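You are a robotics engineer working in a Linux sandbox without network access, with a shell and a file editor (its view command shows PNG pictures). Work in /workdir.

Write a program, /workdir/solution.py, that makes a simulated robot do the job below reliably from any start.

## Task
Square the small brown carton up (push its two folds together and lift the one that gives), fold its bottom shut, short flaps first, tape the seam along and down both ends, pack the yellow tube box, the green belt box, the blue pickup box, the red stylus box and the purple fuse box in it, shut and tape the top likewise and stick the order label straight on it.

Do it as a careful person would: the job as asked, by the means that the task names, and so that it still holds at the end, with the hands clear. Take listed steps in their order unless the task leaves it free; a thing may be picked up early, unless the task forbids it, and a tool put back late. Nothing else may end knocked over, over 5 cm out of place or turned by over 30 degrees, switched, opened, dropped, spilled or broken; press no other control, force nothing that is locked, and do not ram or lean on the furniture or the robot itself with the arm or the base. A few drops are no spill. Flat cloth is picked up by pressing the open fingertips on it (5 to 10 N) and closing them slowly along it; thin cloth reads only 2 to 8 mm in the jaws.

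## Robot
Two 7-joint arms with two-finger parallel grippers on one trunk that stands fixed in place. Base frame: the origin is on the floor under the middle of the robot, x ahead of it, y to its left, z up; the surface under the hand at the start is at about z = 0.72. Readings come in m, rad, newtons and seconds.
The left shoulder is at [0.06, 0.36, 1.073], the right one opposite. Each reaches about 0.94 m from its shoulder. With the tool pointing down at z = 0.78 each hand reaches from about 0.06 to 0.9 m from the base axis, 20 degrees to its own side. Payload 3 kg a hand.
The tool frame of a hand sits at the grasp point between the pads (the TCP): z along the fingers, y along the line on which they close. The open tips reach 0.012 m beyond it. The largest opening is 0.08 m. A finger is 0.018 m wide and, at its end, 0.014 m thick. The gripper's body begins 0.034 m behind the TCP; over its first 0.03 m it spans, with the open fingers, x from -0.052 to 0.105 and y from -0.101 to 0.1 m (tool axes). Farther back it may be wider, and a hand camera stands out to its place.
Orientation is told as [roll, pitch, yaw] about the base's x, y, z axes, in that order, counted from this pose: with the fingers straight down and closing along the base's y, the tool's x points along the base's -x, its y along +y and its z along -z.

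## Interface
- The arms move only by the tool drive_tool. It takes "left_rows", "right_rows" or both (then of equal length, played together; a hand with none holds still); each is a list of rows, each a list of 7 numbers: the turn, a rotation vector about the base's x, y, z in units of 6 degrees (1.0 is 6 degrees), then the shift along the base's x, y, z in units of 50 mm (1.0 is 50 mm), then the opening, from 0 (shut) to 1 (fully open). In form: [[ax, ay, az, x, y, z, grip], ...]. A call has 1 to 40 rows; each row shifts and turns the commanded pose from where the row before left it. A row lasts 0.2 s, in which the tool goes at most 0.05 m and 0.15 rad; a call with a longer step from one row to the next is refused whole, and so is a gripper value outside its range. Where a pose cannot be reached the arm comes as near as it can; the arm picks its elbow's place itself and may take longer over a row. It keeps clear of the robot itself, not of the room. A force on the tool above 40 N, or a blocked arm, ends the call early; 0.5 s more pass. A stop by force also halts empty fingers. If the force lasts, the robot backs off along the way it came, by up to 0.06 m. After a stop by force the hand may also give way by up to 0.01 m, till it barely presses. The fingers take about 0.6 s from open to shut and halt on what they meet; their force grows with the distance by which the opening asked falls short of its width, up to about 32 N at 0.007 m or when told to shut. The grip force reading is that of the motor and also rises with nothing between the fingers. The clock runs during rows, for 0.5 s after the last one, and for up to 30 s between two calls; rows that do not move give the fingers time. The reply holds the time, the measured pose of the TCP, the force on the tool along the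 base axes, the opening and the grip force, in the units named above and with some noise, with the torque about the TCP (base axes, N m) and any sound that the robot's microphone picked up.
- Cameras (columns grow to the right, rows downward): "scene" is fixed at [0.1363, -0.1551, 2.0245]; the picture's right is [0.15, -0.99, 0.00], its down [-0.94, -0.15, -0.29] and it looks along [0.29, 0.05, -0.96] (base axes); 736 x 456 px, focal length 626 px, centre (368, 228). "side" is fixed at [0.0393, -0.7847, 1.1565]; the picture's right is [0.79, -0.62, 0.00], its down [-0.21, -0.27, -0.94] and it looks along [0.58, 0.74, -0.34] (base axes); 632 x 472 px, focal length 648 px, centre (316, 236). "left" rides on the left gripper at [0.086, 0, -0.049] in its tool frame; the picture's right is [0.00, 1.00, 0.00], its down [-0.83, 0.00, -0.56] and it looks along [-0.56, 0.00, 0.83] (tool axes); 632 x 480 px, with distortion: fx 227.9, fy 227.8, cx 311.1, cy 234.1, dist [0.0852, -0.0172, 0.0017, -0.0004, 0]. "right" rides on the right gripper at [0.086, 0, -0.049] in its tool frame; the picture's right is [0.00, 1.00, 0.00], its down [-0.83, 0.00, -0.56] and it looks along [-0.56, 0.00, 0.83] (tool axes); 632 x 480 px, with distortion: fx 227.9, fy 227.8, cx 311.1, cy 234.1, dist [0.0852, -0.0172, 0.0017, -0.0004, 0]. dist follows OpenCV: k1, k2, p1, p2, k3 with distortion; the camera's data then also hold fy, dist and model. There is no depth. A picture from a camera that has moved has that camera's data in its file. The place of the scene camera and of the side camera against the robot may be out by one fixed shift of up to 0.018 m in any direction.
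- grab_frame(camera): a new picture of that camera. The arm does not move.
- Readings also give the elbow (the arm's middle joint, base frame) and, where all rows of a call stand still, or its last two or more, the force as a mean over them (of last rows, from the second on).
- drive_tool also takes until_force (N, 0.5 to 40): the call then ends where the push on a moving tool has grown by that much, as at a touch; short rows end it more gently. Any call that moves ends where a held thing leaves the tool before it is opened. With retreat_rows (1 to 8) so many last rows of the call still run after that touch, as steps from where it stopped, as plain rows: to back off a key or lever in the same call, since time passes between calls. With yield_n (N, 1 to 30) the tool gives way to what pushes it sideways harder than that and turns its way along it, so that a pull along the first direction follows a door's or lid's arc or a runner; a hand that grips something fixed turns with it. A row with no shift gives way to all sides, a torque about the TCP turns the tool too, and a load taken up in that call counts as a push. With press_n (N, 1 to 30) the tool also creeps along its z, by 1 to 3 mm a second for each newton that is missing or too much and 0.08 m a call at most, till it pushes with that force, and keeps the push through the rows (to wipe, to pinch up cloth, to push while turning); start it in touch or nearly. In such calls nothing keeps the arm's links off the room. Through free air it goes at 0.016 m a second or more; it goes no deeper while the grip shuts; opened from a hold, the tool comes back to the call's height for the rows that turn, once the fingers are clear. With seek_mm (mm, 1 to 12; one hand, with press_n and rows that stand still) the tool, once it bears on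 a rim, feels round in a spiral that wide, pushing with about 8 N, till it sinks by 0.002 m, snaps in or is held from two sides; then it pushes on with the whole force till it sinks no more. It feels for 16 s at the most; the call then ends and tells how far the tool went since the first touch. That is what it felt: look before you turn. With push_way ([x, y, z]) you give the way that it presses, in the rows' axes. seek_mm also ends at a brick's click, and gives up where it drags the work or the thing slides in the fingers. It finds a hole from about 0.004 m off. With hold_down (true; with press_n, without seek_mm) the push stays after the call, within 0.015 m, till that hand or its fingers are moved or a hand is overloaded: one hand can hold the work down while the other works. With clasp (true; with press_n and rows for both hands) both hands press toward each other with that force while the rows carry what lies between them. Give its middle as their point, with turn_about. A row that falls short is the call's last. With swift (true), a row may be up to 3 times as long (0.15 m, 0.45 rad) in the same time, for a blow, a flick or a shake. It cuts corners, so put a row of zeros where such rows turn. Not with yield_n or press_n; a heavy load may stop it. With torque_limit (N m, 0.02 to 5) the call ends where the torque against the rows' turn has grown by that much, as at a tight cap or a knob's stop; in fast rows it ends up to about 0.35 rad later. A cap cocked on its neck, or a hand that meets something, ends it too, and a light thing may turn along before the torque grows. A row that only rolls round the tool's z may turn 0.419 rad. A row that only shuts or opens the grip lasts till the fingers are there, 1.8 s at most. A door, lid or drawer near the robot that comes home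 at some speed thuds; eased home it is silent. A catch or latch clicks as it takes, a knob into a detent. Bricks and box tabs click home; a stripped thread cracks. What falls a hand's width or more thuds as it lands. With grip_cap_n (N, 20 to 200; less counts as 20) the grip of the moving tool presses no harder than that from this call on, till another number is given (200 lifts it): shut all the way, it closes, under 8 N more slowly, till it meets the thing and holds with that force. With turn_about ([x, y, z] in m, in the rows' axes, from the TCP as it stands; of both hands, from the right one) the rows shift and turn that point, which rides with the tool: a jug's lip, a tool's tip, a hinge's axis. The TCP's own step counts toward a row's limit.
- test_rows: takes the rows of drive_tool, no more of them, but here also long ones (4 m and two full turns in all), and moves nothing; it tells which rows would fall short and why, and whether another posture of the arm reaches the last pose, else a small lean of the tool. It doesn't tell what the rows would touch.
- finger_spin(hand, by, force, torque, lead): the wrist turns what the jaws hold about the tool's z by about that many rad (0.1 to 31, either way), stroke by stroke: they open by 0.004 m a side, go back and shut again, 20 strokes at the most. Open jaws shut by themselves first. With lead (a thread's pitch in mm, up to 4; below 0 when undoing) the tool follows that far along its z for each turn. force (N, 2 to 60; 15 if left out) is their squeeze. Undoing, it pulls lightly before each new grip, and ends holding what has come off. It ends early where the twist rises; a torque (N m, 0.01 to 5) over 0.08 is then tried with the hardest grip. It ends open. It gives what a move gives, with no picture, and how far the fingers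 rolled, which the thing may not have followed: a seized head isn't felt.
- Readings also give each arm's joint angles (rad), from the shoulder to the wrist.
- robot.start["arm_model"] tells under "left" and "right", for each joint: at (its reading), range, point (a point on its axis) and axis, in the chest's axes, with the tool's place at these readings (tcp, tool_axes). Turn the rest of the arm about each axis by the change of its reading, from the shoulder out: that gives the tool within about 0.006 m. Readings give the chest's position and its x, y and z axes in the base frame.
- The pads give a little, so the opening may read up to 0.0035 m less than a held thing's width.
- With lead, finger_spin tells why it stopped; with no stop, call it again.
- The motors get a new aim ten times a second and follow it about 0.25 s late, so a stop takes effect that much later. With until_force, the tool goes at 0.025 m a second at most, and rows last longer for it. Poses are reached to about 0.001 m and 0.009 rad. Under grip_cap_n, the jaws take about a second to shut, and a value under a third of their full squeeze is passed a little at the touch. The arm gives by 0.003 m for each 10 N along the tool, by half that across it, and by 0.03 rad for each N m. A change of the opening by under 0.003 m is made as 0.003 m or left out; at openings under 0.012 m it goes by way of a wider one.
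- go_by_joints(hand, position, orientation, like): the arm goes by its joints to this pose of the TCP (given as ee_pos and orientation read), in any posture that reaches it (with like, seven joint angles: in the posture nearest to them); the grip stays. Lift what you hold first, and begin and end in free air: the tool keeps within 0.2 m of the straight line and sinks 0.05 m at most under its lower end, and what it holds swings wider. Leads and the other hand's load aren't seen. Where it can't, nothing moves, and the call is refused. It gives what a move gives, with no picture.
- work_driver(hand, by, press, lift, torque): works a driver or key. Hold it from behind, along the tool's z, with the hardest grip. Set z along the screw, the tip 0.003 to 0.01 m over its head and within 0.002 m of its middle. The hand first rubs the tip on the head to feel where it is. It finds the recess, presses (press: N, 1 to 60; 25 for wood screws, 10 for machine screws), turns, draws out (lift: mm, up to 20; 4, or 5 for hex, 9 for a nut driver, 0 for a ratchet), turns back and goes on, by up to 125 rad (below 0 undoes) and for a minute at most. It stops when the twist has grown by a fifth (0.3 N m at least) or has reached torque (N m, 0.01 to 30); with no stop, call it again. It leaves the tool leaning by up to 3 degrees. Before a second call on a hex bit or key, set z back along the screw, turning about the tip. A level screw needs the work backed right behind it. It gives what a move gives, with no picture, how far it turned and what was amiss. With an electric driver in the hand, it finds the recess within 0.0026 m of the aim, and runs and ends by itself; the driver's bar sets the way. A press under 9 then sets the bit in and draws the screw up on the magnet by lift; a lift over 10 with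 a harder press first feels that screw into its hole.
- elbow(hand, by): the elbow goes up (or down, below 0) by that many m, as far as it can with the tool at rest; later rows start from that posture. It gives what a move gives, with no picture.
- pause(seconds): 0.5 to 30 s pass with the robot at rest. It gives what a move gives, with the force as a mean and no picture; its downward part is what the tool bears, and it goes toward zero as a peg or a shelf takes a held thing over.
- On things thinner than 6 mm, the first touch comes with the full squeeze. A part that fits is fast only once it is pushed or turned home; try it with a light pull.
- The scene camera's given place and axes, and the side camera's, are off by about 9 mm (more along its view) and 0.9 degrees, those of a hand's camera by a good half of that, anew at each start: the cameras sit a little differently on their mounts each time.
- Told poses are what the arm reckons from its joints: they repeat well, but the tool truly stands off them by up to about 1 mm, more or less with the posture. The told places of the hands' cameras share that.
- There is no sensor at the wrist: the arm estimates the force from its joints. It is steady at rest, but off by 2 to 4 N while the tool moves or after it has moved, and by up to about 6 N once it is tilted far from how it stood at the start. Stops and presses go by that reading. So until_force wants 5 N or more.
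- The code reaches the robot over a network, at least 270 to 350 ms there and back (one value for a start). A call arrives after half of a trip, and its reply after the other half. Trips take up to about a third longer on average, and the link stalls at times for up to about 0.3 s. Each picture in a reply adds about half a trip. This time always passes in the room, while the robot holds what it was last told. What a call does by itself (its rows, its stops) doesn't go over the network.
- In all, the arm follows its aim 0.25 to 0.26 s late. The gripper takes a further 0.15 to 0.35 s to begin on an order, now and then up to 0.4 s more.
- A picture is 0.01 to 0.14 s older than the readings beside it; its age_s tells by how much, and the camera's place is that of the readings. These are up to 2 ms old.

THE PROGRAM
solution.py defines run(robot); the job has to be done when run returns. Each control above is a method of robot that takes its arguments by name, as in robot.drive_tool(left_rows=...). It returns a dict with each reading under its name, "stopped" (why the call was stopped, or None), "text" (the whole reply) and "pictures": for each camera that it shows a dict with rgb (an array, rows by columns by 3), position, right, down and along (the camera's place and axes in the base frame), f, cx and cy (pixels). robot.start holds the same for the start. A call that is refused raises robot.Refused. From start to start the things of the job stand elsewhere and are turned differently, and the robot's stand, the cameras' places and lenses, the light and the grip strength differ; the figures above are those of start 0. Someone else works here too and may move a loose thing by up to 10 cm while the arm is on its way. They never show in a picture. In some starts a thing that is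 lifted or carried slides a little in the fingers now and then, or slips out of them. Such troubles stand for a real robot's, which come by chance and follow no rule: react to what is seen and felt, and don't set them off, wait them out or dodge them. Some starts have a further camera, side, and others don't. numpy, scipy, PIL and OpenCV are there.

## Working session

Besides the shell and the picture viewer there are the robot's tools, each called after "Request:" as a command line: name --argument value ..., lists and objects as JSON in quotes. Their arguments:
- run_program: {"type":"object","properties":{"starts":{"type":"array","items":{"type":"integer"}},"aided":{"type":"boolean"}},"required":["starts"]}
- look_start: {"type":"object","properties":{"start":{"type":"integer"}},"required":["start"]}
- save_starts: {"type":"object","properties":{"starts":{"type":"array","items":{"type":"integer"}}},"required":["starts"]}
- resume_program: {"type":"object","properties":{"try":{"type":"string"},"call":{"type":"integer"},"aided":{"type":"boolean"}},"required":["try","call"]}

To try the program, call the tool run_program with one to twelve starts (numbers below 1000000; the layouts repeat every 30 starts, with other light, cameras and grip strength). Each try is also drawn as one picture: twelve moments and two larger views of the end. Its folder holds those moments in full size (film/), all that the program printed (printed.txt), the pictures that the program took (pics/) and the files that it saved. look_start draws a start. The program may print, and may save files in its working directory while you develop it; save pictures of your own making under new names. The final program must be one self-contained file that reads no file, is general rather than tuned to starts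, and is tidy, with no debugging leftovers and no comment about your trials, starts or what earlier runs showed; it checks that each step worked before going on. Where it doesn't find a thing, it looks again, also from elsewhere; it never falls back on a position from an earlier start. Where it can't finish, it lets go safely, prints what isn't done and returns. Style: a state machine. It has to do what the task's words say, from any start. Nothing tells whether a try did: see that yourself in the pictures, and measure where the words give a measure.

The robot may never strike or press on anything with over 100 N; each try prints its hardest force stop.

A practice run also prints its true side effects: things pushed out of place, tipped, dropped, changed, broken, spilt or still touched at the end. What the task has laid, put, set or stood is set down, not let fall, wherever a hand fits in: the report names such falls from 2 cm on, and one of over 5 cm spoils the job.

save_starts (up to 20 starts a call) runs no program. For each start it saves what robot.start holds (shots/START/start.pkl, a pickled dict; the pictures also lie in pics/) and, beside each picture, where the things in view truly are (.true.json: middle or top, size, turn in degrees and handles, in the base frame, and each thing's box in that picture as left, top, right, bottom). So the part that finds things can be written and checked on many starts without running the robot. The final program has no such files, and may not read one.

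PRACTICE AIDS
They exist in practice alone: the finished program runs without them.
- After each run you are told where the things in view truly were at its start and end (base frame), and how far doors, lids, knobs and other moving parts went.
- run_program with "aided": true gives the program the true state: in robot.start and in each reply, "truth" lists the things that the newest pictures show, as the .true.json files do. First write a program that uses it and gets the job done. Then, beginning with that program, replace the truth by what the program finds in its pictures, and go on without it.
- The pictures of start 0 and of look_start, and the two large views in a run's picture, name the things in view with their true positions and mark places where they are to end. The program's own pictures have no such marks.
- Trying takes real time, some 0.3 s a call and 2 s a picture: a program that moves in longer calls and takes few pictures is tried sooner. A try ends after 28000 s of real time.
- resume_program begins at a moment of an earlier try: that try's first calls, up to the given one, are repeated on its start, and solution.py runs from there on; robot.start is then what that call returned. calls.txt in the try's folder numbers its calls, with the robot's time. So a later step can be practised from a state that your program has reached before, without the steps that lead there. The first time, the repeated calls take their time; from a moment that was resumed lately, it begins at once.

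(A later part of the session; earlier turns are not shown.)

View /workdir/v/a.png

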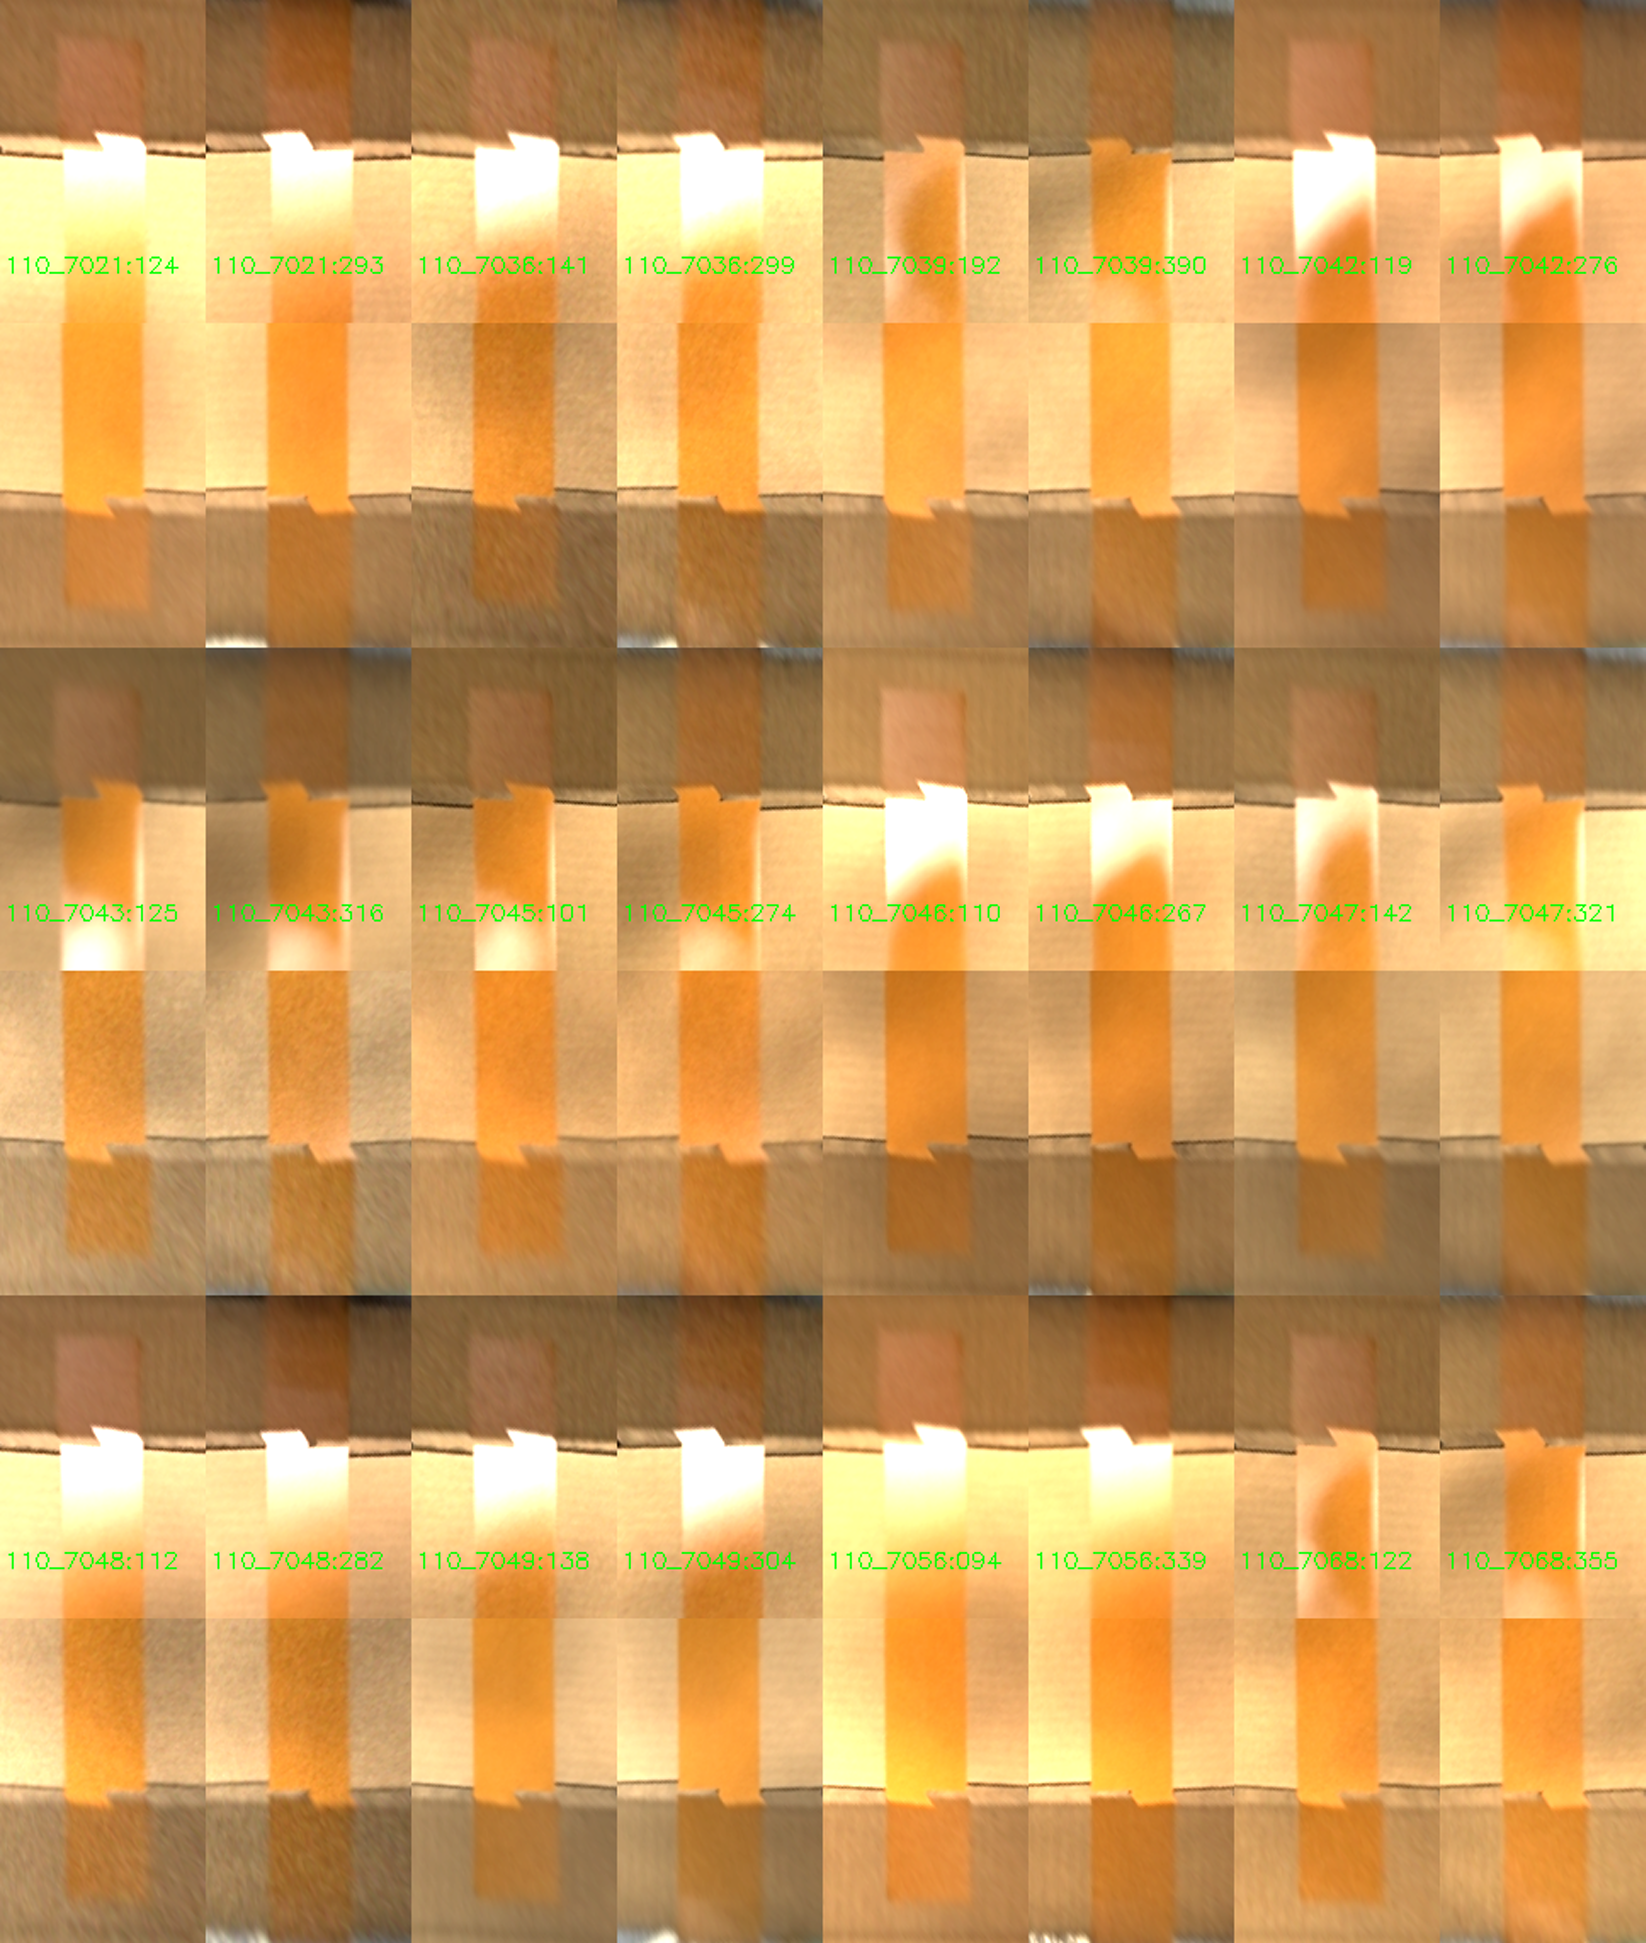

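Request:
run_program --starts '[7082,7083,7085,7087,7089,7091,7094,7098,7103,7107,7099,7100]' --aided true

```text
start 7082: the program ran to its end; ended at 672 s after 263 calls; force stops 0; side effects: none; picture: runs/111_start7082/film.png
truly, at the start (base frame, m): small brown carton middle [0.635, 0.068, 0.732], turned -90.0 degrees; yellow tube box middle [0.785, 0.255, 0.747], turned -90.0 degrees; small brown carton inside top [0.598, 0.067, 0.801], turned -90.0 degrees; green belt box middle [0.705, 0.255, 0.741], turned -90.0 degrees; blue pickup box middle [0.698, 0.353, 0.744], turned -65.0 degrees; red stylus box middle [0.774, 0.062, 0.743], turned -176.0 degrees; purple fuse box middle [0.539, 0.242, 0.741], turned -132.0 degrees; order label middle [0.723, -0.258, 0.805], turned -90.0 degrees; small brown carton back bottom flap middle [0.557, -0.067, 0.74], turned to 0.0 degrees (shut 90.0, open 0.0); small brown carton right bottom flap middle [0.561, -0.1, 0.734], turned to -0.0 degrees (shut 90.0, open 0.0); small brown carton back wall middle [0.635, -0.067, 0.74], turned to 178.0 degrees (shut 90.0, open 0.0); small brown carton front bottom flap middle [0.557, 0.068, 0.732], turned to 0.0 degrees (shut 90.0, open 0.0); small brown carton left bottom flap middle [0.561, 0.1, 0.738], turned to 0.0 degrees (shut 90.0, open 0.0); packing job board middle [0.66, -0.05, 0.725], turned -90.0 degrees; small brown carton left wall middle [0.635, 0.1, 0.738], turned to 2.0 degrees (shut 90.0, open 0.0); small brown carton back top flap middle [0.713, -0.067, 0.74], turned to 0.0 degrees (shut 90.0, open 0.0)
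truly, at the end (base frame, m): small brown carton middle [0.615, -0.101, 0.775], turned 179.0 degrees; yellow tube box middle [0.662, -0.026, 0.754], turned -1.0 degrees; small brown carton inside top [0.617, -0.032, 0.738], turned 179.0 degrees; green belt box middle [0.662, -0.026, 0.782], turned -2.0 degrees; blue pickup box middle [0.556, -0.027, 0.754], turned 178.0 degrees; red stylus box middle [0.601, -0.046, 0.746], turned -92.0 degrees; purple fuse box middle [0.558, -0.027, 0.782], turned 179.0 degrees; order label middle [0.617, 0.003, 0.82], turned -90.0 degrees; small brown carton front top flap middle [0.616, -0.067, 0.818], turned to 90.3 degrees (shut 90.0, open 0.0); small brown carton back top flap middle [0.611, 0.003, 0.818], turned to 90.3 degrees (shut 90.0, open 0.0); small brown carton back wall middle [0.611, 0.037, 0.775], turned to 92.8 degrees (shut 90.0, open 0.0); small brown carton left top flap middle [0.681, -0.035, 0.814], turned to 90.0 degrees (shut 90.0, open 0.0); small brown carton right top flap middle [0.546, -0.029, 0.814], turned to 90.0 degrees (shut 90.0, open 0.0); small brown carton left wall middle [0.715, -0.034, 0.775], turned to 87.2 degrees (shut 90.0, open 0.0); small brown carton right wall middle [0.511, -0.03, 0.775], turned to 87.2 degrees (shut 90.0, open 0.0); label feeder middle [0.761, -0.258, 0.767], turned -90.0 degrees
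truly, parts that move: small brown carton back bottom flap turns from 90 (shut) to 0 (open) degrees: 0 at the start, -1.5 to 90.3 on the way, 90 at the end; small brown carton right bottom flap turns from 90 (shut) to 0 (open) degrees: -0 at the start, -0 to 90.8 on the way, 89.7 at the end; small brown carton back wall turns from 90 (shut) to 0 (open) degrees: 178 at the start, 89.5 to 178 on the way, 92.8 at the end; small brown carton front bottom flap turns from 90 (shut) to 0 (open) degrees: 0 at the start, 0 to 90.4 on the way, 90 at the end; small brown carton left bottom flap turns from 90 (shut) to 0 (open) degrees: 0 at the start, 0 to 90.7 on the way, 89.7 at the end; small brown carton left wall turns from 90 (shut) to 0 (open) degrees: 2 at the start, 2 to 90.5 on the way, 87.2 at the end; small brown carton back top flap turns from 90 (shut) to 0 (open) degrees: 0 at the start, -100.7 to 90.3 on the way, 90.3 at the end; small brown carton left top flap turns from 90 (shut) to 0 (open) degrees: 0 at the start, 0 to 90 on the way, 90 at the end
The carton is packed, taped and labelled.

start 7083: the program ran to its end; ended at 709 s after 272 calls; force stops 0; side effects: none; picture: runs/111_start7083/film.png
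truly, at the start (base frame, m): small brown carton middle [0.435, 0.068, 0.732], turned -90.0 degrees; yellow tube box middle [0.585, 0.255, 0.747], turned -90.0 degrees; small brown carton inside top [0.398, 0.067, 0.801], turned -90.0 degrees; green belt box middle [0.505, 0.255, 0.741], turned -90.0 degrees; blue pickup box middle [0.366, 0.329, 0.747], turned 95.0 degrees; red stylus box middle [0.651, 0.192, 0.733], turned 96.0 degrees; purple fuse box middle [0.34, 0.255, 0.741], turned -90.0 degrees; order label middle [0.523, -0.258, 0.805], turned -90.0 degrees; small brown carton back top flap middle [0.513, -0.067, 0.74], turned to 0.0 degrees (shut 90.0, open 0.0); small brown carton back wall middle [0.435, -0.067, 0.74], turned to 178.0 degrees (shut 90.0, open 0.0); packing job board middle [0.46, -0.05, 0.725], turned -90.0 degrees; small brown carton back bottom flap middle [0.357, -0.067, 0.74], turned to 0.0 degrees (shut 90.0, open 0.0); small brown carton front top flap middle [0.513, 0.068, 0.732], turned to 0.0 degrees (shut 90.0, open 0.0); small brown carton right bottom flap middle [0.361, -0.1, 0.734], turned to -0.0 degrees (shut 90.0, open 0.0); small brown carton left top flap middle [0.509, 0.1, 0.738], turned to 0.0 degrees (shut 90.0, open 0.0); small brown carton left wall middle [0.435, 0.1, 0.738], turned to 2.0 degrees (shut 90.0, open 0.0)
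truly, at the end (base frame, m): small brown carton middle [0.432, -0.063, 0.775], turned -143.0 degrees; yellow tube box middle [0.422, 0.026, 0.754], turned 37.0 degrees; small brown carton inside top [0.39, -0.008, 0.738], turned -143.0 degrees; green belt box middle [0.422, 0.028, 0.782], turned 36.0 degrees; blue pickup box middle [0.338, -0.041, 0.754], turned 36.0 degrees; red stylus box middle [0.384, -0.028, 0.746], turned -54.0 degrees; purple fuse box middle [0.336, -0.041, 0.782], turned -143.0 degrees; order label middle [0.364, 0.019, 0.82], turned -53.0 degrees; small brown carton front top flap middle [0.411, -0.036, 0.818], turned to 90.3 degrees (shut 90.0, open 0.0); small brown carton back top flap middle [0.364, 0.016, 0.818], turned to 90.3 degrees (shut 90.0, open 0.0); small brown carton back wall middle [0.343, 0.043, 0.775], turned to 92.7 degrees (shut 90.0, open 0.0); small brown carton left top flap middle [0.442, 0.03, 0.814], turned to 89.9 degrees (shut 90.0, open 0.0); small brown carton right top flap middle [0.333, -0.05, 0.814], turned to 90.0 degrees (shut 90.0, open 0.0); label feeder middle [0.561, -0.258, 0.767], turned -90.0 degrees; small brown carton right wall middle [0.306, -0.072, 0.775], turned to 87.3 degrees (shut 90.0, open 0.0); small brown carton left wall middle [0.468, 0.052, 0.775], turned to 87.3 degrees (shut 90.0, open 0.0)
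truly, parts that move: small brown carton back top flap turns from 90 (shut) to 0 (open) degrees: 0 at the start, -100.3 to 90.3 on the way, 90.3 at the end; small brown carton back wall turns from 90 (shut) to 0 (open) degrees: 178 at the start, 88.2 to 178 on the way, 92.7 at the end; small brown carton back bottom flap turns from 90 (shut) to 0 (open) degrees: 0 at the start, -1.5 to 90.3 on the way, 90 at the end; small brown carton front top flap turns from 90 (shut) to 0 (open) degrees: 0 at the start, -100 to 90.4 on the way, 90.3 at the end; small brown carton right bottom flap turns from 90 (shut) to 0 (open) degrees: -0 at the start, -0 to 90 on the way, 89.7 at the end; small brown carton left top flap turns from 90 (shut) to 0 (open) degrees: 0 at the start, 0 to 90.7 on the way, 89.9 at the end; small brown carton left wall turns from 90 (shut) to 0 (open) degrees: 2 at the start, 2 to 91.9 on the way, 87.3 at the end; small brown carton left bottom flap turns from 90 (shut) to 0 (open) degrees: 0 at the start, 0 to 90 on the way, 89.7 at the end
In 'tape': a pose was out of reach
The carton is packed, taped and labelled.

start 7085: the program ran to its end; ended at 812 s after 320 calls; force stops 0; side effects: none; picture: runs/111_start7085/film.png
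truly, at the start (base frame, m): small brown carton middle [0.635, 0.018, 0.732], turned -90.0 degrees; yellow tube box middle [0.79, 0.027, 0.747], turned 74.0 degrees; small brown carton inside top [0.598, 0.017, 0.801], turned -90.0 degrees; green belt box middle [0.705, 0.205, 0.741], turned -90.0 degrees; blue pickup box middle [0.62, 0.25, 0.747], turned -90.0 degrees; red stylus box middle [0.62, 0.17, 0.743], turned -90.0 degrees; purple fuse box middle [0.54, 0.205, 0.741], turned -90.0 degrees; order label middle [0.723, -0.308, 0.805], turned -90.0 degrees; label feeder middle [0.761, -0.308, 0.767], turned -90.0 degrees; small brown carton right wall middle [0.635, -0.15, 0.734], turned to 2.0 degrees (shut 90.0, open 0.0); small brown carton right bottom flap middle [0.561, -0.15, 0.734], turned to -0.0 degrees (shut 90.0, open 0.0); red tape gun middle [0.661, -0.435, 0.759], turned 180.0 degrees; small brown carton back wall middle [0.635, -0.117, 0.74], turned to 178.0 degrees (shut 90.0, open 0.0); small brown carton right top flap middle [0.709, -0.15, 0.734], turned to -0.0 degrees (shut 90.0, open 0.0); small brown carton back bottom flap middle [0.557, -0.117, 0.74], turned to 0.0 degrees (shut 90.0, open 0.0); small brown carton back top flap middle [0.713, -0.117, 0.74], turned to 0.0 degrees (shut 90.0, open 0.0)
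truly, at the end (base frame, m): small brown carton middle [0.62, -0.109, 0.775], turned -179.0 degrees; yellow tube box middle [0.662, -0.032, 0.754], turned -180.0 degrees; small brown carton inside top [0.618, -0.04, 0.738], turned -179.0 degrees; green belt box middle [0.663, -0.032, 0.782], turned 1.0 degrees; blue pickup box middle [0.555, -0.037, 0.754], turned -180.0 degrees; red stylus box middle [0.599, -0.052, 0.746], turned 91.0 degrees; purple fuse box middle [0.557, -0.035, 0.782], turned -180.0 degrees; order label middle [0.613, -0.004, 0.82], turned -89.0 degrees; small brown carton back top flap middle [0.611, -0.005, 0.818], turned to 90.3 degrees (shut 90.0, open 0.0); small brown carton front top flap middle [0.619, -0.074, 0.818], turned to 90.3 degrees (shut 90.0, open 0.0); small brown carton back wall middle [0.611, 0.03, 0.775], turned to 92.8 degrees (shut 90.0, open 0.0); small brown carton right top flap middle [0.548, -0.039, 0.814], turned to 89.9 degrees (shut 90.0, open 0.0); small brown carton left top flap middle [0.683, -0.04, 0.814], turned to 89.9 degrees (shut 90.0, open 0.0); small brown carton left wall middle [0.717, -0.038, 0.775], turned to 87.2 degrees (shut 90.0, open 0.0); small brown carton right wall middle [0.513, -0.041, 0.775], turned to 87.2 degrees (shut 90.0, open 0.0); small brown carton back bottom flap middle [0.611, -0.005, 0.732], turned to 90.0 degrees (shut 90.0, open 0.0)
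truly, parts that move: small brown carton right wall turns from 90 (shut) to 0 (open) degrees: 2 at the start, 2 to 90.9 on the way, 87.2 at the end; small brown carton right bottom flap turns from 90 (shut) to 0 (open) degrees: -0 at the start, -0 to 90 on the way, 89.7 at the end; small brown carton back wall turns from 90 (shut) to 0 (open) degrees: 178 at the start, 89.1 to 178 on the way, 92.8 at the end; small brown carton right top flap turns from 90 (shut) to 0 (open) degrees: -0 at the start, -0 to 90 on the way, 89.9 at the end; small brown carton back bottom flap turns from 90 (shut) to 0 (open) degrees: 0 at the start, -1.5 to 90.3 on the way, 90 at the end; small brown carton back top flap turns from 90 (shut) to 0 (open) degrees: 0 at the start, -99.4 to 90.3 on the way, 90.3 at the end; small brown carton left bottom flap turns from 90 (shut) to 0 (open) degrees: 0 at the start, 0 to 90 on the way, 89.7 at the end; small brown carton front bottom flap turns from 90 (shut) to 0 (open) degrees: 0 at the start, 0 to 90.4 on the way, 90 at the end
In 'pack': the red stylus box is not between the fingers
In 'tape': stopped in row 5 (right hand): the held thing left the tool; the commanded pose is now the measured one
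The carton is packed, taped and labelled.

start 7087: the program ran to its end; ended at 691 s after 262 calls; force stops 0; side effects: none; picture: runs/111_start7087/film.png
truly, at the start (base frame, m): small brown carton middle [0.432, 0.067, 0.732], turned -90.0 degrees; yellow tube box middle [0.583, 0.253, 0.747], turned -90.0 degrees; small brown carton inside top [0.395, 0.067, 0.801], turned -90.0 degrees; green belt box middle [0.503, 0.254, 0.741], turned -90.0 degrees; blue pickup box middle [0.37, 0.354, 0.744], turned 102.0 degrees; red stylus box middle [0.418, 0.219, 0.743], turned -90.0 degrees; purple fuse box middle [0.351, 0.231, 0.741], turned -52.0 degrees; order label middle [0.519, -0.259, 0.805], turned -90.0 degrees; carton leaflet middle [0.733, -0.05, 0.853], turned -90.0 degrees; small brown carton back top flap middle [0.51, -0.069, 0.74], turned to 0.0 degrees (shut 90.0, open 0.0); label feeder middle [0.557, -0.259, 0.767], turned -90.0 degrees; small brown carton back wall middle [0.432, -0.068, 0.74], turned to 178.0 degrees (shut 90.0, open 0.0); packing job board middle [0.457, -0.051, 0.725], turned -90.0 degrees; small brown carton left wall middle [0.433, 0.099, 0.738], turned to 2.0 degrees (shut 90.0, open 0.0); small brown carton left bottom flap middle [0.359, 0.099, 0.738], turned to 0.0 degrees (shut 90.0, open 0.0); small brown carton left top flap middle [0.506, 0.099, 0.738], turned to 0.0 degrees (shut 90.0, open 0.0)
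truly, at the end (base frame, m): small brown carton middle [0.44, -0.061, 0.775], turned -145.0 degrees; yellow tube box middle [0.433, 0.026, 0.754], turned 35.0 degrees; small brown carton inside top [0.4, -0.004, 0.738], turned -145.0 degrees; green belt box middle [0.432, 0.028, 0.782], turned 35.0 degrees; blue pickup box middle [0.348, -0.035, 0.754], turned 34.0 degrees; red stylus box middle [0.394, -0.025, 0.746], turned 123.0 degrees; purple fuse box middle [0.348, -0.036, 0.782], turned -146.0 degrees; order label middle [0.377, 0.023, 0.82], turned -55.0 degrees; small brown carton back top flap middle [0.375, 0.02, 0.818], turned to 90.3 degrees (shut 90.0, open 0.0); small brown carton front top flap middle [0.42, -0.033, 0.818], turned to 90.3 degrees (shut 90.0, open 0.0); small brown carton back wall middle [0.355, 0.049, 0.775], turned to 92.9 degrees (shut 90.0, open 0.0); small brown carton right top flap middle [0.341, -0.044, 0.814], turned to 90.0 degrees (shut 90.0, open 0.0); small brown carton left top flap middle [0.453, 0.031, 0.814], turned to 90.0 degrees (shut 90.0, open 0.0); label feeder middle [0.557, -0.26, 0.767], turned -90.0 degrees; small brown carton left wall middle [0.481, 0.052, 0.775], turned to 87.1 degrees (shut 90.0, open 0.0); small brown carton right wall middle [0.314, -0.065, 0.775], turned to 87.1 degrees (shut 90.0, open 0.0)
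truly, parts that move: small brown carton back top flap turns from 90 (shut) to 0 (open) degrees: 0 at the start, -101 to 90.3 on the way, 90.3 at the end; small brown carton back wall turns from 90 (shut) to 0 (open) degrees: 178 at the start, 88.8 to 178 on the way, 92.9 at the end; small brown carton left wall turns from 90 (shut) to 0 (open) degrees: 2 at the start, 2 to 91.2 on the way, 87.1 at the end; small brown carton left bottom flap turns from 90 (shut) to 0 (open) degrees: 0 at the start, 0 to 90.8 on the way, 89.7 at the end; small brown carton left top flap turns from 90 (shut) to 0 (open) degrees: 0 at the start, 0 to 90 on the way, 90 at the end; small brown carton front top flap turns from 90 (shut) to 0 (open) degrees: 0 at the start, -100.6 to 90.4 on the way, 90.3 at the end; small brown carton front bottom flap turns from 90 (shut) to 0 (open) degrees: 0 at the start, 0 to 90.4 on the way, 90.1 at the end; small brown carton right wall turns from 90 (shut) to 0 (open) degrees: 2 at the start, 2 to 91.2 on the way, 87.1 at the end
The carton is packed, taped and labelled.

start 7089: the program ran to its end; ended at 723 s after 269 calls; force stops 1, the hardest at 40 N; side effects: none; picture: runs/111_start7089/film.png
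truly, at the start (base frame, m): small brown carton middle [0.535, -0.082, 0.732], turned -90.0 degrees; yellow tube box middle [0.685, 0.105, 0.747], turned -90.0 degrees; small brown carton inside top [0.498, -0.083, 0.801], turned -90.0 degrees; green belt box middle [0.767, 0.079, 0.736], turned 135.0 degrees; blue pickup box middle [0.504, 0.203, 0.744], turned -12.0 degrees; red stylus box middle [0.691, -0.089, 0.743], turned -75.0 degrees; purple fuse box middle [0.44, 0.105, 0.741], turned -90.0 degrees; order label middle [0.623, -0.408, 0.805], turned -90.0 degrees; label feeder middle [0.661, -0.408, 0.767], turned -90.0 degrees; small brown carton right top flap middle [0.609, -0.25, 0.734], turned to -0.0 degrees (shut 90.0, open 0.0); small brown carton back top flap middle [0.613, -0.217, 0.74], turned to 0.0 degrees (shut 90.0, open 0.0); small brown carton right wall middle [0.535, -0.25, 0.734], turned to 2.0 degrees (shut 90.0, open 0.0); small brown carton back wall middle [0.535, -0.217, 0.74], turned to 178.0 degrees (shut 90.0, open 0.0); packing job board middle [0.56, -0.2, 0.725], turned -90.0 degrees; small brown carton right bottom flap middle [0.461, -0.25, 0.734], turned to -0.0 degrees (shut 90.0, open 0.0); small brown carton back bottom flap middle [0.457, -0.217, 0.74], turned to 0.0 degrees (shut 90.0, open 0.0)
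truly, at the end (base frame, m): small brown carton middle [0.53, -0.183, 0.775], turned -160.0 degrees; yellow tube box middle [0.547, -0.093, 0.754], turned 19.0 degrees; small brown carton inside top [0.506, -0.118, 0.738], turned -160.0 degrees; green belt box middle [0.545, -0.093, 0.782], turned -161.0 degrees; blue pickup box middle [0.447, -0.133, 0.754], turned -69.0 degrees; red stylus box middle [0.496, -0.133, 0.746], turned -70.0 degrees; purple fuse box middle [0.447, -0.132, 0.782], turned -160.0 degrees; order label middle [0.492, -0.087, 0.82], turned -70.0 degrees; small brown carton front top flap middle [0.518, -0.151, 0.818], turned to 90.3 degrees (shut 90.0, open 0.0); small brown carton back top flap middle [0.487, -0.088, 0.818], turned to 90.3 degrees (shut 90.0, open 0.0); small brown carton back wall middle [0.475, -0.055, 0.775], turned to 92.9 degrees (shut 90.0, open 0.0); small brown carton left top flap middle [0.566, -0.097, 0.814], turned to 89.9 degrees (shut 90.0, open 0.0); small brown carton right top flap middle [0.439, -0.141, 0.814], turned to 90.0 degrees (shut 90.0, open 0.0); packing job board middle [0.56, -0.2, 0.725], turned -90.0 degrees; small brown carton right wall middle [0.407, -0.155, 0.775], turned to 87.1 degrees (shut 90.0, open 0.0); small brown carton left wall middle [0.598, -0.083, 0.775], turned to 87.1 degrees (shut 90.0, open 0.0)
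truly, parts that move: small brown carton right top flap turns from 90 (shut) to 0 (open) degrees: -0 at the start, -0 to 90 on the way, 90 at the end; small brown carton back top flap turns from 90 (shut) to 0 (open) degrees: 0 at the start, -100.3 to 90.3 on the way, 90.3 at the end; small brown carton right wall turns from 90 (shut) to 0 (open) degrees: 2 at the start, 2 to 89.6 on the way, 87.1 at the end; small brown carton back wall turns from 90 (shut) to 0 (open) degrees: 178 at the start, 90.4 to 178 on the way, 92.9 at the end; small brown carton right bottom flap turns from 90 (shut) to 0 (open) degrees: -0 at the start, -0 to 90.8 on the way, 89.7 at the end; small brown carton back bottom flap turns from 90 (shut) to 0 (open) degrees: 0 at the start, -1.4 to 90.3 on the way, 90 at the end; small brown carton left bottom flap turns from 90 (shut) to 0 (open) degrees: 0 at the start, 0 to 90.9 on the way, 89.7 at the end; small brown carton left wall turns from 90 (shut) to 0 (open) degrees: 2 at the start, 2 to 89.6 on the way, 87.1 at the end
The carton is packed, taped and labelled.

start 7091: the program ran to its end; ended at 858 s after 331 calls; force stops 0; side effects: none; picture: runs/111_start7091/film.png
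truly, at the start (base frame, m): small brown carton middle [0.485, 0.018, 0.732], turned -90.0 degrees; yellow tube box middle [0.717, 0.206, 0.742], turned 170.0 degrees; small brown carton inside top [0.448, 0.017, 0.801], turned -90.0 degrees; green belt box middle [0.555, 0.205, 0.741], turned -90.0 degrees; blue pickup box middle [0.501, 0.305, 0.743], turned -91.0 degrees; red stylus box middle [0.47, 0.17, 0.743], turned -90.0 degrees; purple fuse box middle [0.382, 0.168, 0.741], turned 24.0 degrees; order label middle [0.573, -0.308, 0.805], turned -90.0 degrees; carton leaflet middle [0.783, -0.1, 0.853], turned -90.0 degrees; label feeder middle [0.611, -0.308, 0.767], turned -90.0 degrees; small brown carton back top flap middle [0.563, -0.117, 0.74], turned to 0.0 degrees (shut 90.0, open 0.0); small brown carton left top flap middle [0.559, 0.05, 0.738], turned to 0.0 degrees (shut 90.0, open 0.0); small brown carton left wall middle [0.485, 0.05, 0.738], turned to 2.0 degrees (shut 90.0, open 0.0); small brown carton back wall middle [0.485, -0.117, 0.74], turned to 178.0 degrees (shut 90.0, open 0.0); packing job board middle [0.51, -0.1, 0.725], turned -90.0 degrees; small brown carton front top flap middle [0.563, 0.018, 0.732], turned to 0.0 degrees (shut 90.0, open 0.0)
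truly, at the end (base frame, m): small brown carton middle [0.49, -0.079, 0.775], turned -150.0 degrees; yellow tube box middle [0.495, 0.011, 0.754], turned -150.0 degrees; small brown carton inside top [0.456, -0.019, 0.738], turned -150.0 degrees; green belt box middle [0.491, 0.009, 0.782], turned 30.0 degrees; blue pickup box middle [0.401, -0.046, 0.754], turned -150.0 degrees; red stylus box middle [0.447, -0.039, 0.746], turned 120.0 degrees; purple fuse box middle [0.4, -0.046, 0.782], turned -151.0 degrees; order label middle [0.434, 0.01, 0.82], turned -60.0 degrees; small brown carton back top flap middle [0.433, 0.008, 0.818], turned to 90.3 degrees (shut 90.0, open 0.0); small brown carton front top flap middle [0.473, -0.049, 0.818], turned to 90.3 degrees (shut 90.0, open 0.0); small brown carton back wall middle [0.416, 0.038, 0.775], turned to 92.8 degrees (shut 90.0, open 0.0); small brown carton right top flap middle [0.394, -0.053, 0.814], turned to 90.0 degrees (shut 90.0, open 0.0); small brown carton left top flap middle [0.512, 0.012, 0.814], turned to 90.0 degrees (shut 90.0, open 0.0); packing job board middle [0.51, -0.1, 0.725], turned -90.0 degrees; small brown carton left wall middle [0.541, 0.031, 0.775], turned to 87.2 degrees (shut 90.0, open 0.0); small brown carton right wall middle [0.365, -0.071, 0.775], turned to 87.2 degrees (shut 90.0, open 0.0)
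truly, parts that move: small brown carton back top flap turns from 90 (shut) to 0 (open) degrees: 0 at the start, -101.6 to 90.3 on the way, 90.3 at the end; small brown carton left top flap turns from 90 (shut) to 0 (open) degrees: 0 at the start, 0 to 90.5 on the way, 90 at the end; small brown carton left wall turns from 90 (shut) to 0 (open) degrees: 2 at the start, 2 to 90.7 on the way, 87.2 at the end; small brown carton back wall turns from 90 (shut) to 0 (open) degrees: 178 at the start, 89.3 to 178 on the way, 92.8 at the end; small brown carton front top flap turns from 90 (shut) to 0 (open) degrees: 0 at the start, -100.5 to 90.4 on the way, 90.3 at the end; small brown carton left bottom flap turns from 90 (shut) to 0 (open) degrees: 0 at the start, 0 to 90.6 on the way, 89.7 at the end; small brown carton front bottom flap turns from 90 (shut) to 0 (open) degrees: 0 at the start, 0 to 90.3 on the way, 90 at the end; small brown carton right bottom flap turns from 90 (shut) to 0 (open) degrees: -0 at the start, -0 to 90.6 on the way, 89.7 at the end
In 'pack': the green belt box is not between the fingers
The carton is packed, taped and labelled.

start 7094: the program ran to its end; ended at 698 s after 261 calls; force stops 0; side effects: none; picture: runs/111_start7094/film.png
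truly, at the start (base frame, m): small brown carton middle [0.485, -0.032, 0.732], turned -90.0 degrees; yellow tube box middle [0.718, 0.145, 0.737], turned -92.0 degrees; small brown carton inside top [0.448, -0.033, 0.801], turned -90.0 degrees; green belt box middle [0.555, 0.155, 0.741], turned -90.0 degrees; blue pickup box middle [0.47, 0.2, 0.747], turned -90.0 degrees; red stylus box middle [0.386, 0.094, 0.743], turned -18.0 degrees; purple fuse box middle [0.39, 0.155, 0.741], turned -90.0 degrees; order label middle [0.573, -0.358, 0.805], turned -90.0 degrees; label feeder middle [0.611, -0.358, 0.767], turned -90.0 degrees; small brown carton right top flap middle [0.559, -0.2, 0.734], turned to -0.0 degrees (shut 90.0, open 0.0); small brown carton back top flap middle [0.563, -0.167, 0.74], turned to 0.0 degrees (shut 90.0, open 0.0); small brown carton right wall middle [0.485, -0.2, 0.734], turned to 2.0 degrees (shut 90.0, open 0.0); small brown carton back wall middle [0.485, -0.167, 0.74], turned to 178.0 degrees (shut 90.0, open 0.0); carton leaflet middle [0.783, -0.15, 0.853], turned -90.0 degrees; packing job board middle [0.51, -0.15, 0.725], turned -90.0 degrees; small brown carton right bottom flap middle [0.411, -0.2, 0.734], turned to -0.0 degrees (shut 90.0, open 0.0)
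truly, at the end (base frame, m): small brown carton middle [0.496, -0.13, 0.775], turned -151.0 degrees; yellow tube box middle [0.499, -0.043, 0.754], turned 29.0 degrees; small brown carton inside top [0.462, -0.07, 0.738], turned -151.0 degrees; green belt box middle [0.497, -0.043, 0.782], turned 29.0 degrees; blue pickup box middle [0.406, -0.097, 0.754], turned -152.0 degrees; red stylus box middle [0.455, -0.087, 0.746], turned -61.0 degrees; purple fuse box middle [0.406, -0.096, 0.782], turned -152.0 degrees; order label middle [0.443, -0.04, 0.82], turned -60.0 degrees; small brown carton back top flap middle [0.439, -0.042, 0.818], turned to 90.3 degrees (shut 90.0, open 0.0); small brown carton front top flap middle [0.479, -0.1, 0.818], turned to 90.3 degrees (shut 90.0, open 0.0); small brown carton back wall middle [0.422, -0.012, 0.775], turned to 92.9 degrees (shut 90.0, open 0.0); small brown carton right top flap middle [0.399, -0.103, 0.814], turned to 90.0 degrees (shut 90.0, open 0.0); small brown carton left top flap middle [0.519, -0.04, 0.814], turned to 90.0 degrees (shut 90.0, open 0.0); packing job board middle [0.51, -0.15, 0.725], turned -90.0 degrees; small brown carton left wall middle [0.548, -0.021, 0.775], turned to 87.1 degrees (shut 90.0, open 0.0); small brown carton right wall middle [0.37, -0.121, 0.775], turned to 87.1 degrees (shut 90.0, open 0.0)
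truly, parts that move: small brown carton right top flap turns from 90 (shut) to 0 (open) degrees: -0 at the start, -0 to 90 on the way, 90 at the end; small brown carton back top flap turns from 90 (shut) to 0 (open) degrees: 0 at the start, -100.7 to 90.3 on the way, 90.3 at the end; small brown carton right wall turns from 90 (shut) to 0 (open) degrees: 2 at the start, 2 to 90.6 on the way, 87.1 at the end; small brown carton back wall turns from 90 (shut) to 0 (open) degrees: 178 at the start, 89.4 to 178 on the way, 92.9 at the end; small brown carton right bottom flap turns from 90 (shut) to 0 (open) degrees: -0 at the start, -0 to 90 on the way, 89.7 at the end; small brown carton left bottom flap turns from 90 (shut) to 0 (open) degrees: 0 at the start, 0 to 90 on the way, 89.7 at the end; small brown carton left wall turns from 90 (shut) to 0 (open) degrees: 2 at the start, 2 to 90.6 on the way, 87.1 at the end; small brown carton back bottom flap turns from 90 (shut) to 0 (open) degrees: 0 at the start, -1.5 to 90.3 on the way, 90 at the end
The carton is packed, taped and labelled.

start 7098: the program ran to its end; ended at 708 s after 259 calls; force stops 0; side effects: none; picture: runs/111_start7098/film.png
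truly, at the start (base frame, m): small brown carton middle [0.485, -0.082, 0.732], turned -90.0 degrees; yellow tube box middle [0.635, 0.105, 0.747], turned -90.0 degrees; small brown carton inside top [0.448, -0.083, 0.801], turned -90.0 degrees; green belt box middle [0.555, 0.105, 0.741], turned -90.0 degrees; blue pickup box middle [0.4, 0.169, 0.747], turned -16.0 degrees; red stylus box middle [0.719, 0.081, 0.733], turned -126.0 degrees; purple fuse box middle [0.384, 0.066, 0.741], turned -66.0 degrees; order label middle [0.573, -0.408, 0.805], turned -90.0 degrees; small brown carton back top flap middle [0.563, -0.217, 0.74], turned to 0.0 degrees (shut 90.0, open 0.0); carton leaflet middle [0.783, -0.2, 0.853], turned -90.0 degrees; small brown carton right top flap middle [0.559, -0.25, 0.734], turned to -0.0 degrees (shut 90.0, open 0.0); small brown carton back wall middle [0.485, -0.217, 0.74], turned to 178.0 degrees (shut 90.0, open 0.0); small brown carton right wall middle [0.485, -0.25, 0.734], turned to 2.0 degrees (shut 90.0, open 0.0); packing job board middle [0.51, -0.2, 0.725], turned -90.0 degrees; label feeder middle [0.611, -0.408, 0.767], turned -90.0 degrees; small brown carton front top flap middle [0.563, -0.082, 0.732], turned to 0.0 degrees (shut 90.0, open 0.0)
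truly, at the end (base frame, m): small brown carton middle [0.489, -0.181, 0.775], turned -150.0 degrees; yellow tube box middle [0.491, -0.091, 0.754], turned 30.0 degrees; small brown carton inside top [0.455, -0.121, 0.738], turned -150.0 degrees; green belt box middle [0.49, -0.092, 0.782], turned 30.0 degrees; blue pickup box middle [0.399, -0.149, 0.754], turned -60.0 degrees; red stylus box middle [0.449, -0.139, 0.746], turned 119.0 degrees; purple fuse box middle [0.402, -0.147, 0.782], turned -152.0 degrees; order label middle [0.437, -0.091, 0.82], turned -60.0 degrees; small brown carton back top flap middle [0.432, -0.094, 0.818], turned to 90.3 degrees (shut 90.0, open 0.0); small brown carton front top flap middle [0.472, -0.152, 0.818], turned to 90.3 degrees (shut 90.0, open 0.0); small brown carton back wall middle [0.415, -0.064, 0.775], turned to 92.9 degrees (shut 90.0, open 0.0); small brown carton right top flap middle [0.392, -0.155, 0.814], turned to 90.0 degrees (shut 90.0, open 0.0); small brown carton left top flap middle [0.511, -0.091, 0.814], turned to 90.0 degrees (shut 90.0, open 0.0); packing job board middle [0.51, -0.2, 0.725], turned -90.0 degrees; small brown carton left wall middle [0.54, -0.072, 0.775], turned to 87.1 degrees (shut 90.0, open 0.0); small brown carton right wall middle [0.363, -0.173, 0.775], turned to 87.1 degrees (shut 90.0, open 0.0)
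truly, parts that move: small brown carton back top flap turns from 90 (shut) to 0 (open) degrees: 0 at the start, -101.2 to 90.3 on the way, 90.3 at the end; small brown carton right top flap turns from 90 (shut) to 0 (open) degrees: -0 at the start, -0 to 90 on the way, 90 at the end; small brown carton back wall turns from 90 (shut) to 0 (open) degrees: 178 at the start, 89.3 to 178 on the way, 92.9 at the end; small brown carton right wall turns from 90 (shut) to 0 (open) degrees: 2 at the start, 2 to 90.7 on the way, 87.1 at the end; small brown carton front top flap turns from 90 (shut) to 0 (open) degrees: 0 at the start, -100.2 to 90.4 on the way, 90.3 at the end; small brown carton right bottom flap turns from 90 (shut) to 0 (open) degrees: -0 at the start, -0 to 90 on the way, 89.7 at the end; small brown carton back bottom flap turns from 90 (shut) to 0 (open) degrees: 0 at the start, -1.5 to 90.3 on the way, 90 at the end; small brown carton left wall turns from 90 (shut) to 0 (open) degrees: 2 at the start, 2 to 90.7 on the way, 87.1 at the end
The carton is packed, taped and labelled.

start 7103: the program ran to its end; ended at 732 s after 260 calls; force stops 1, the hardest at 40 N; side effects: none; picture: runs/111_start7103/film.png
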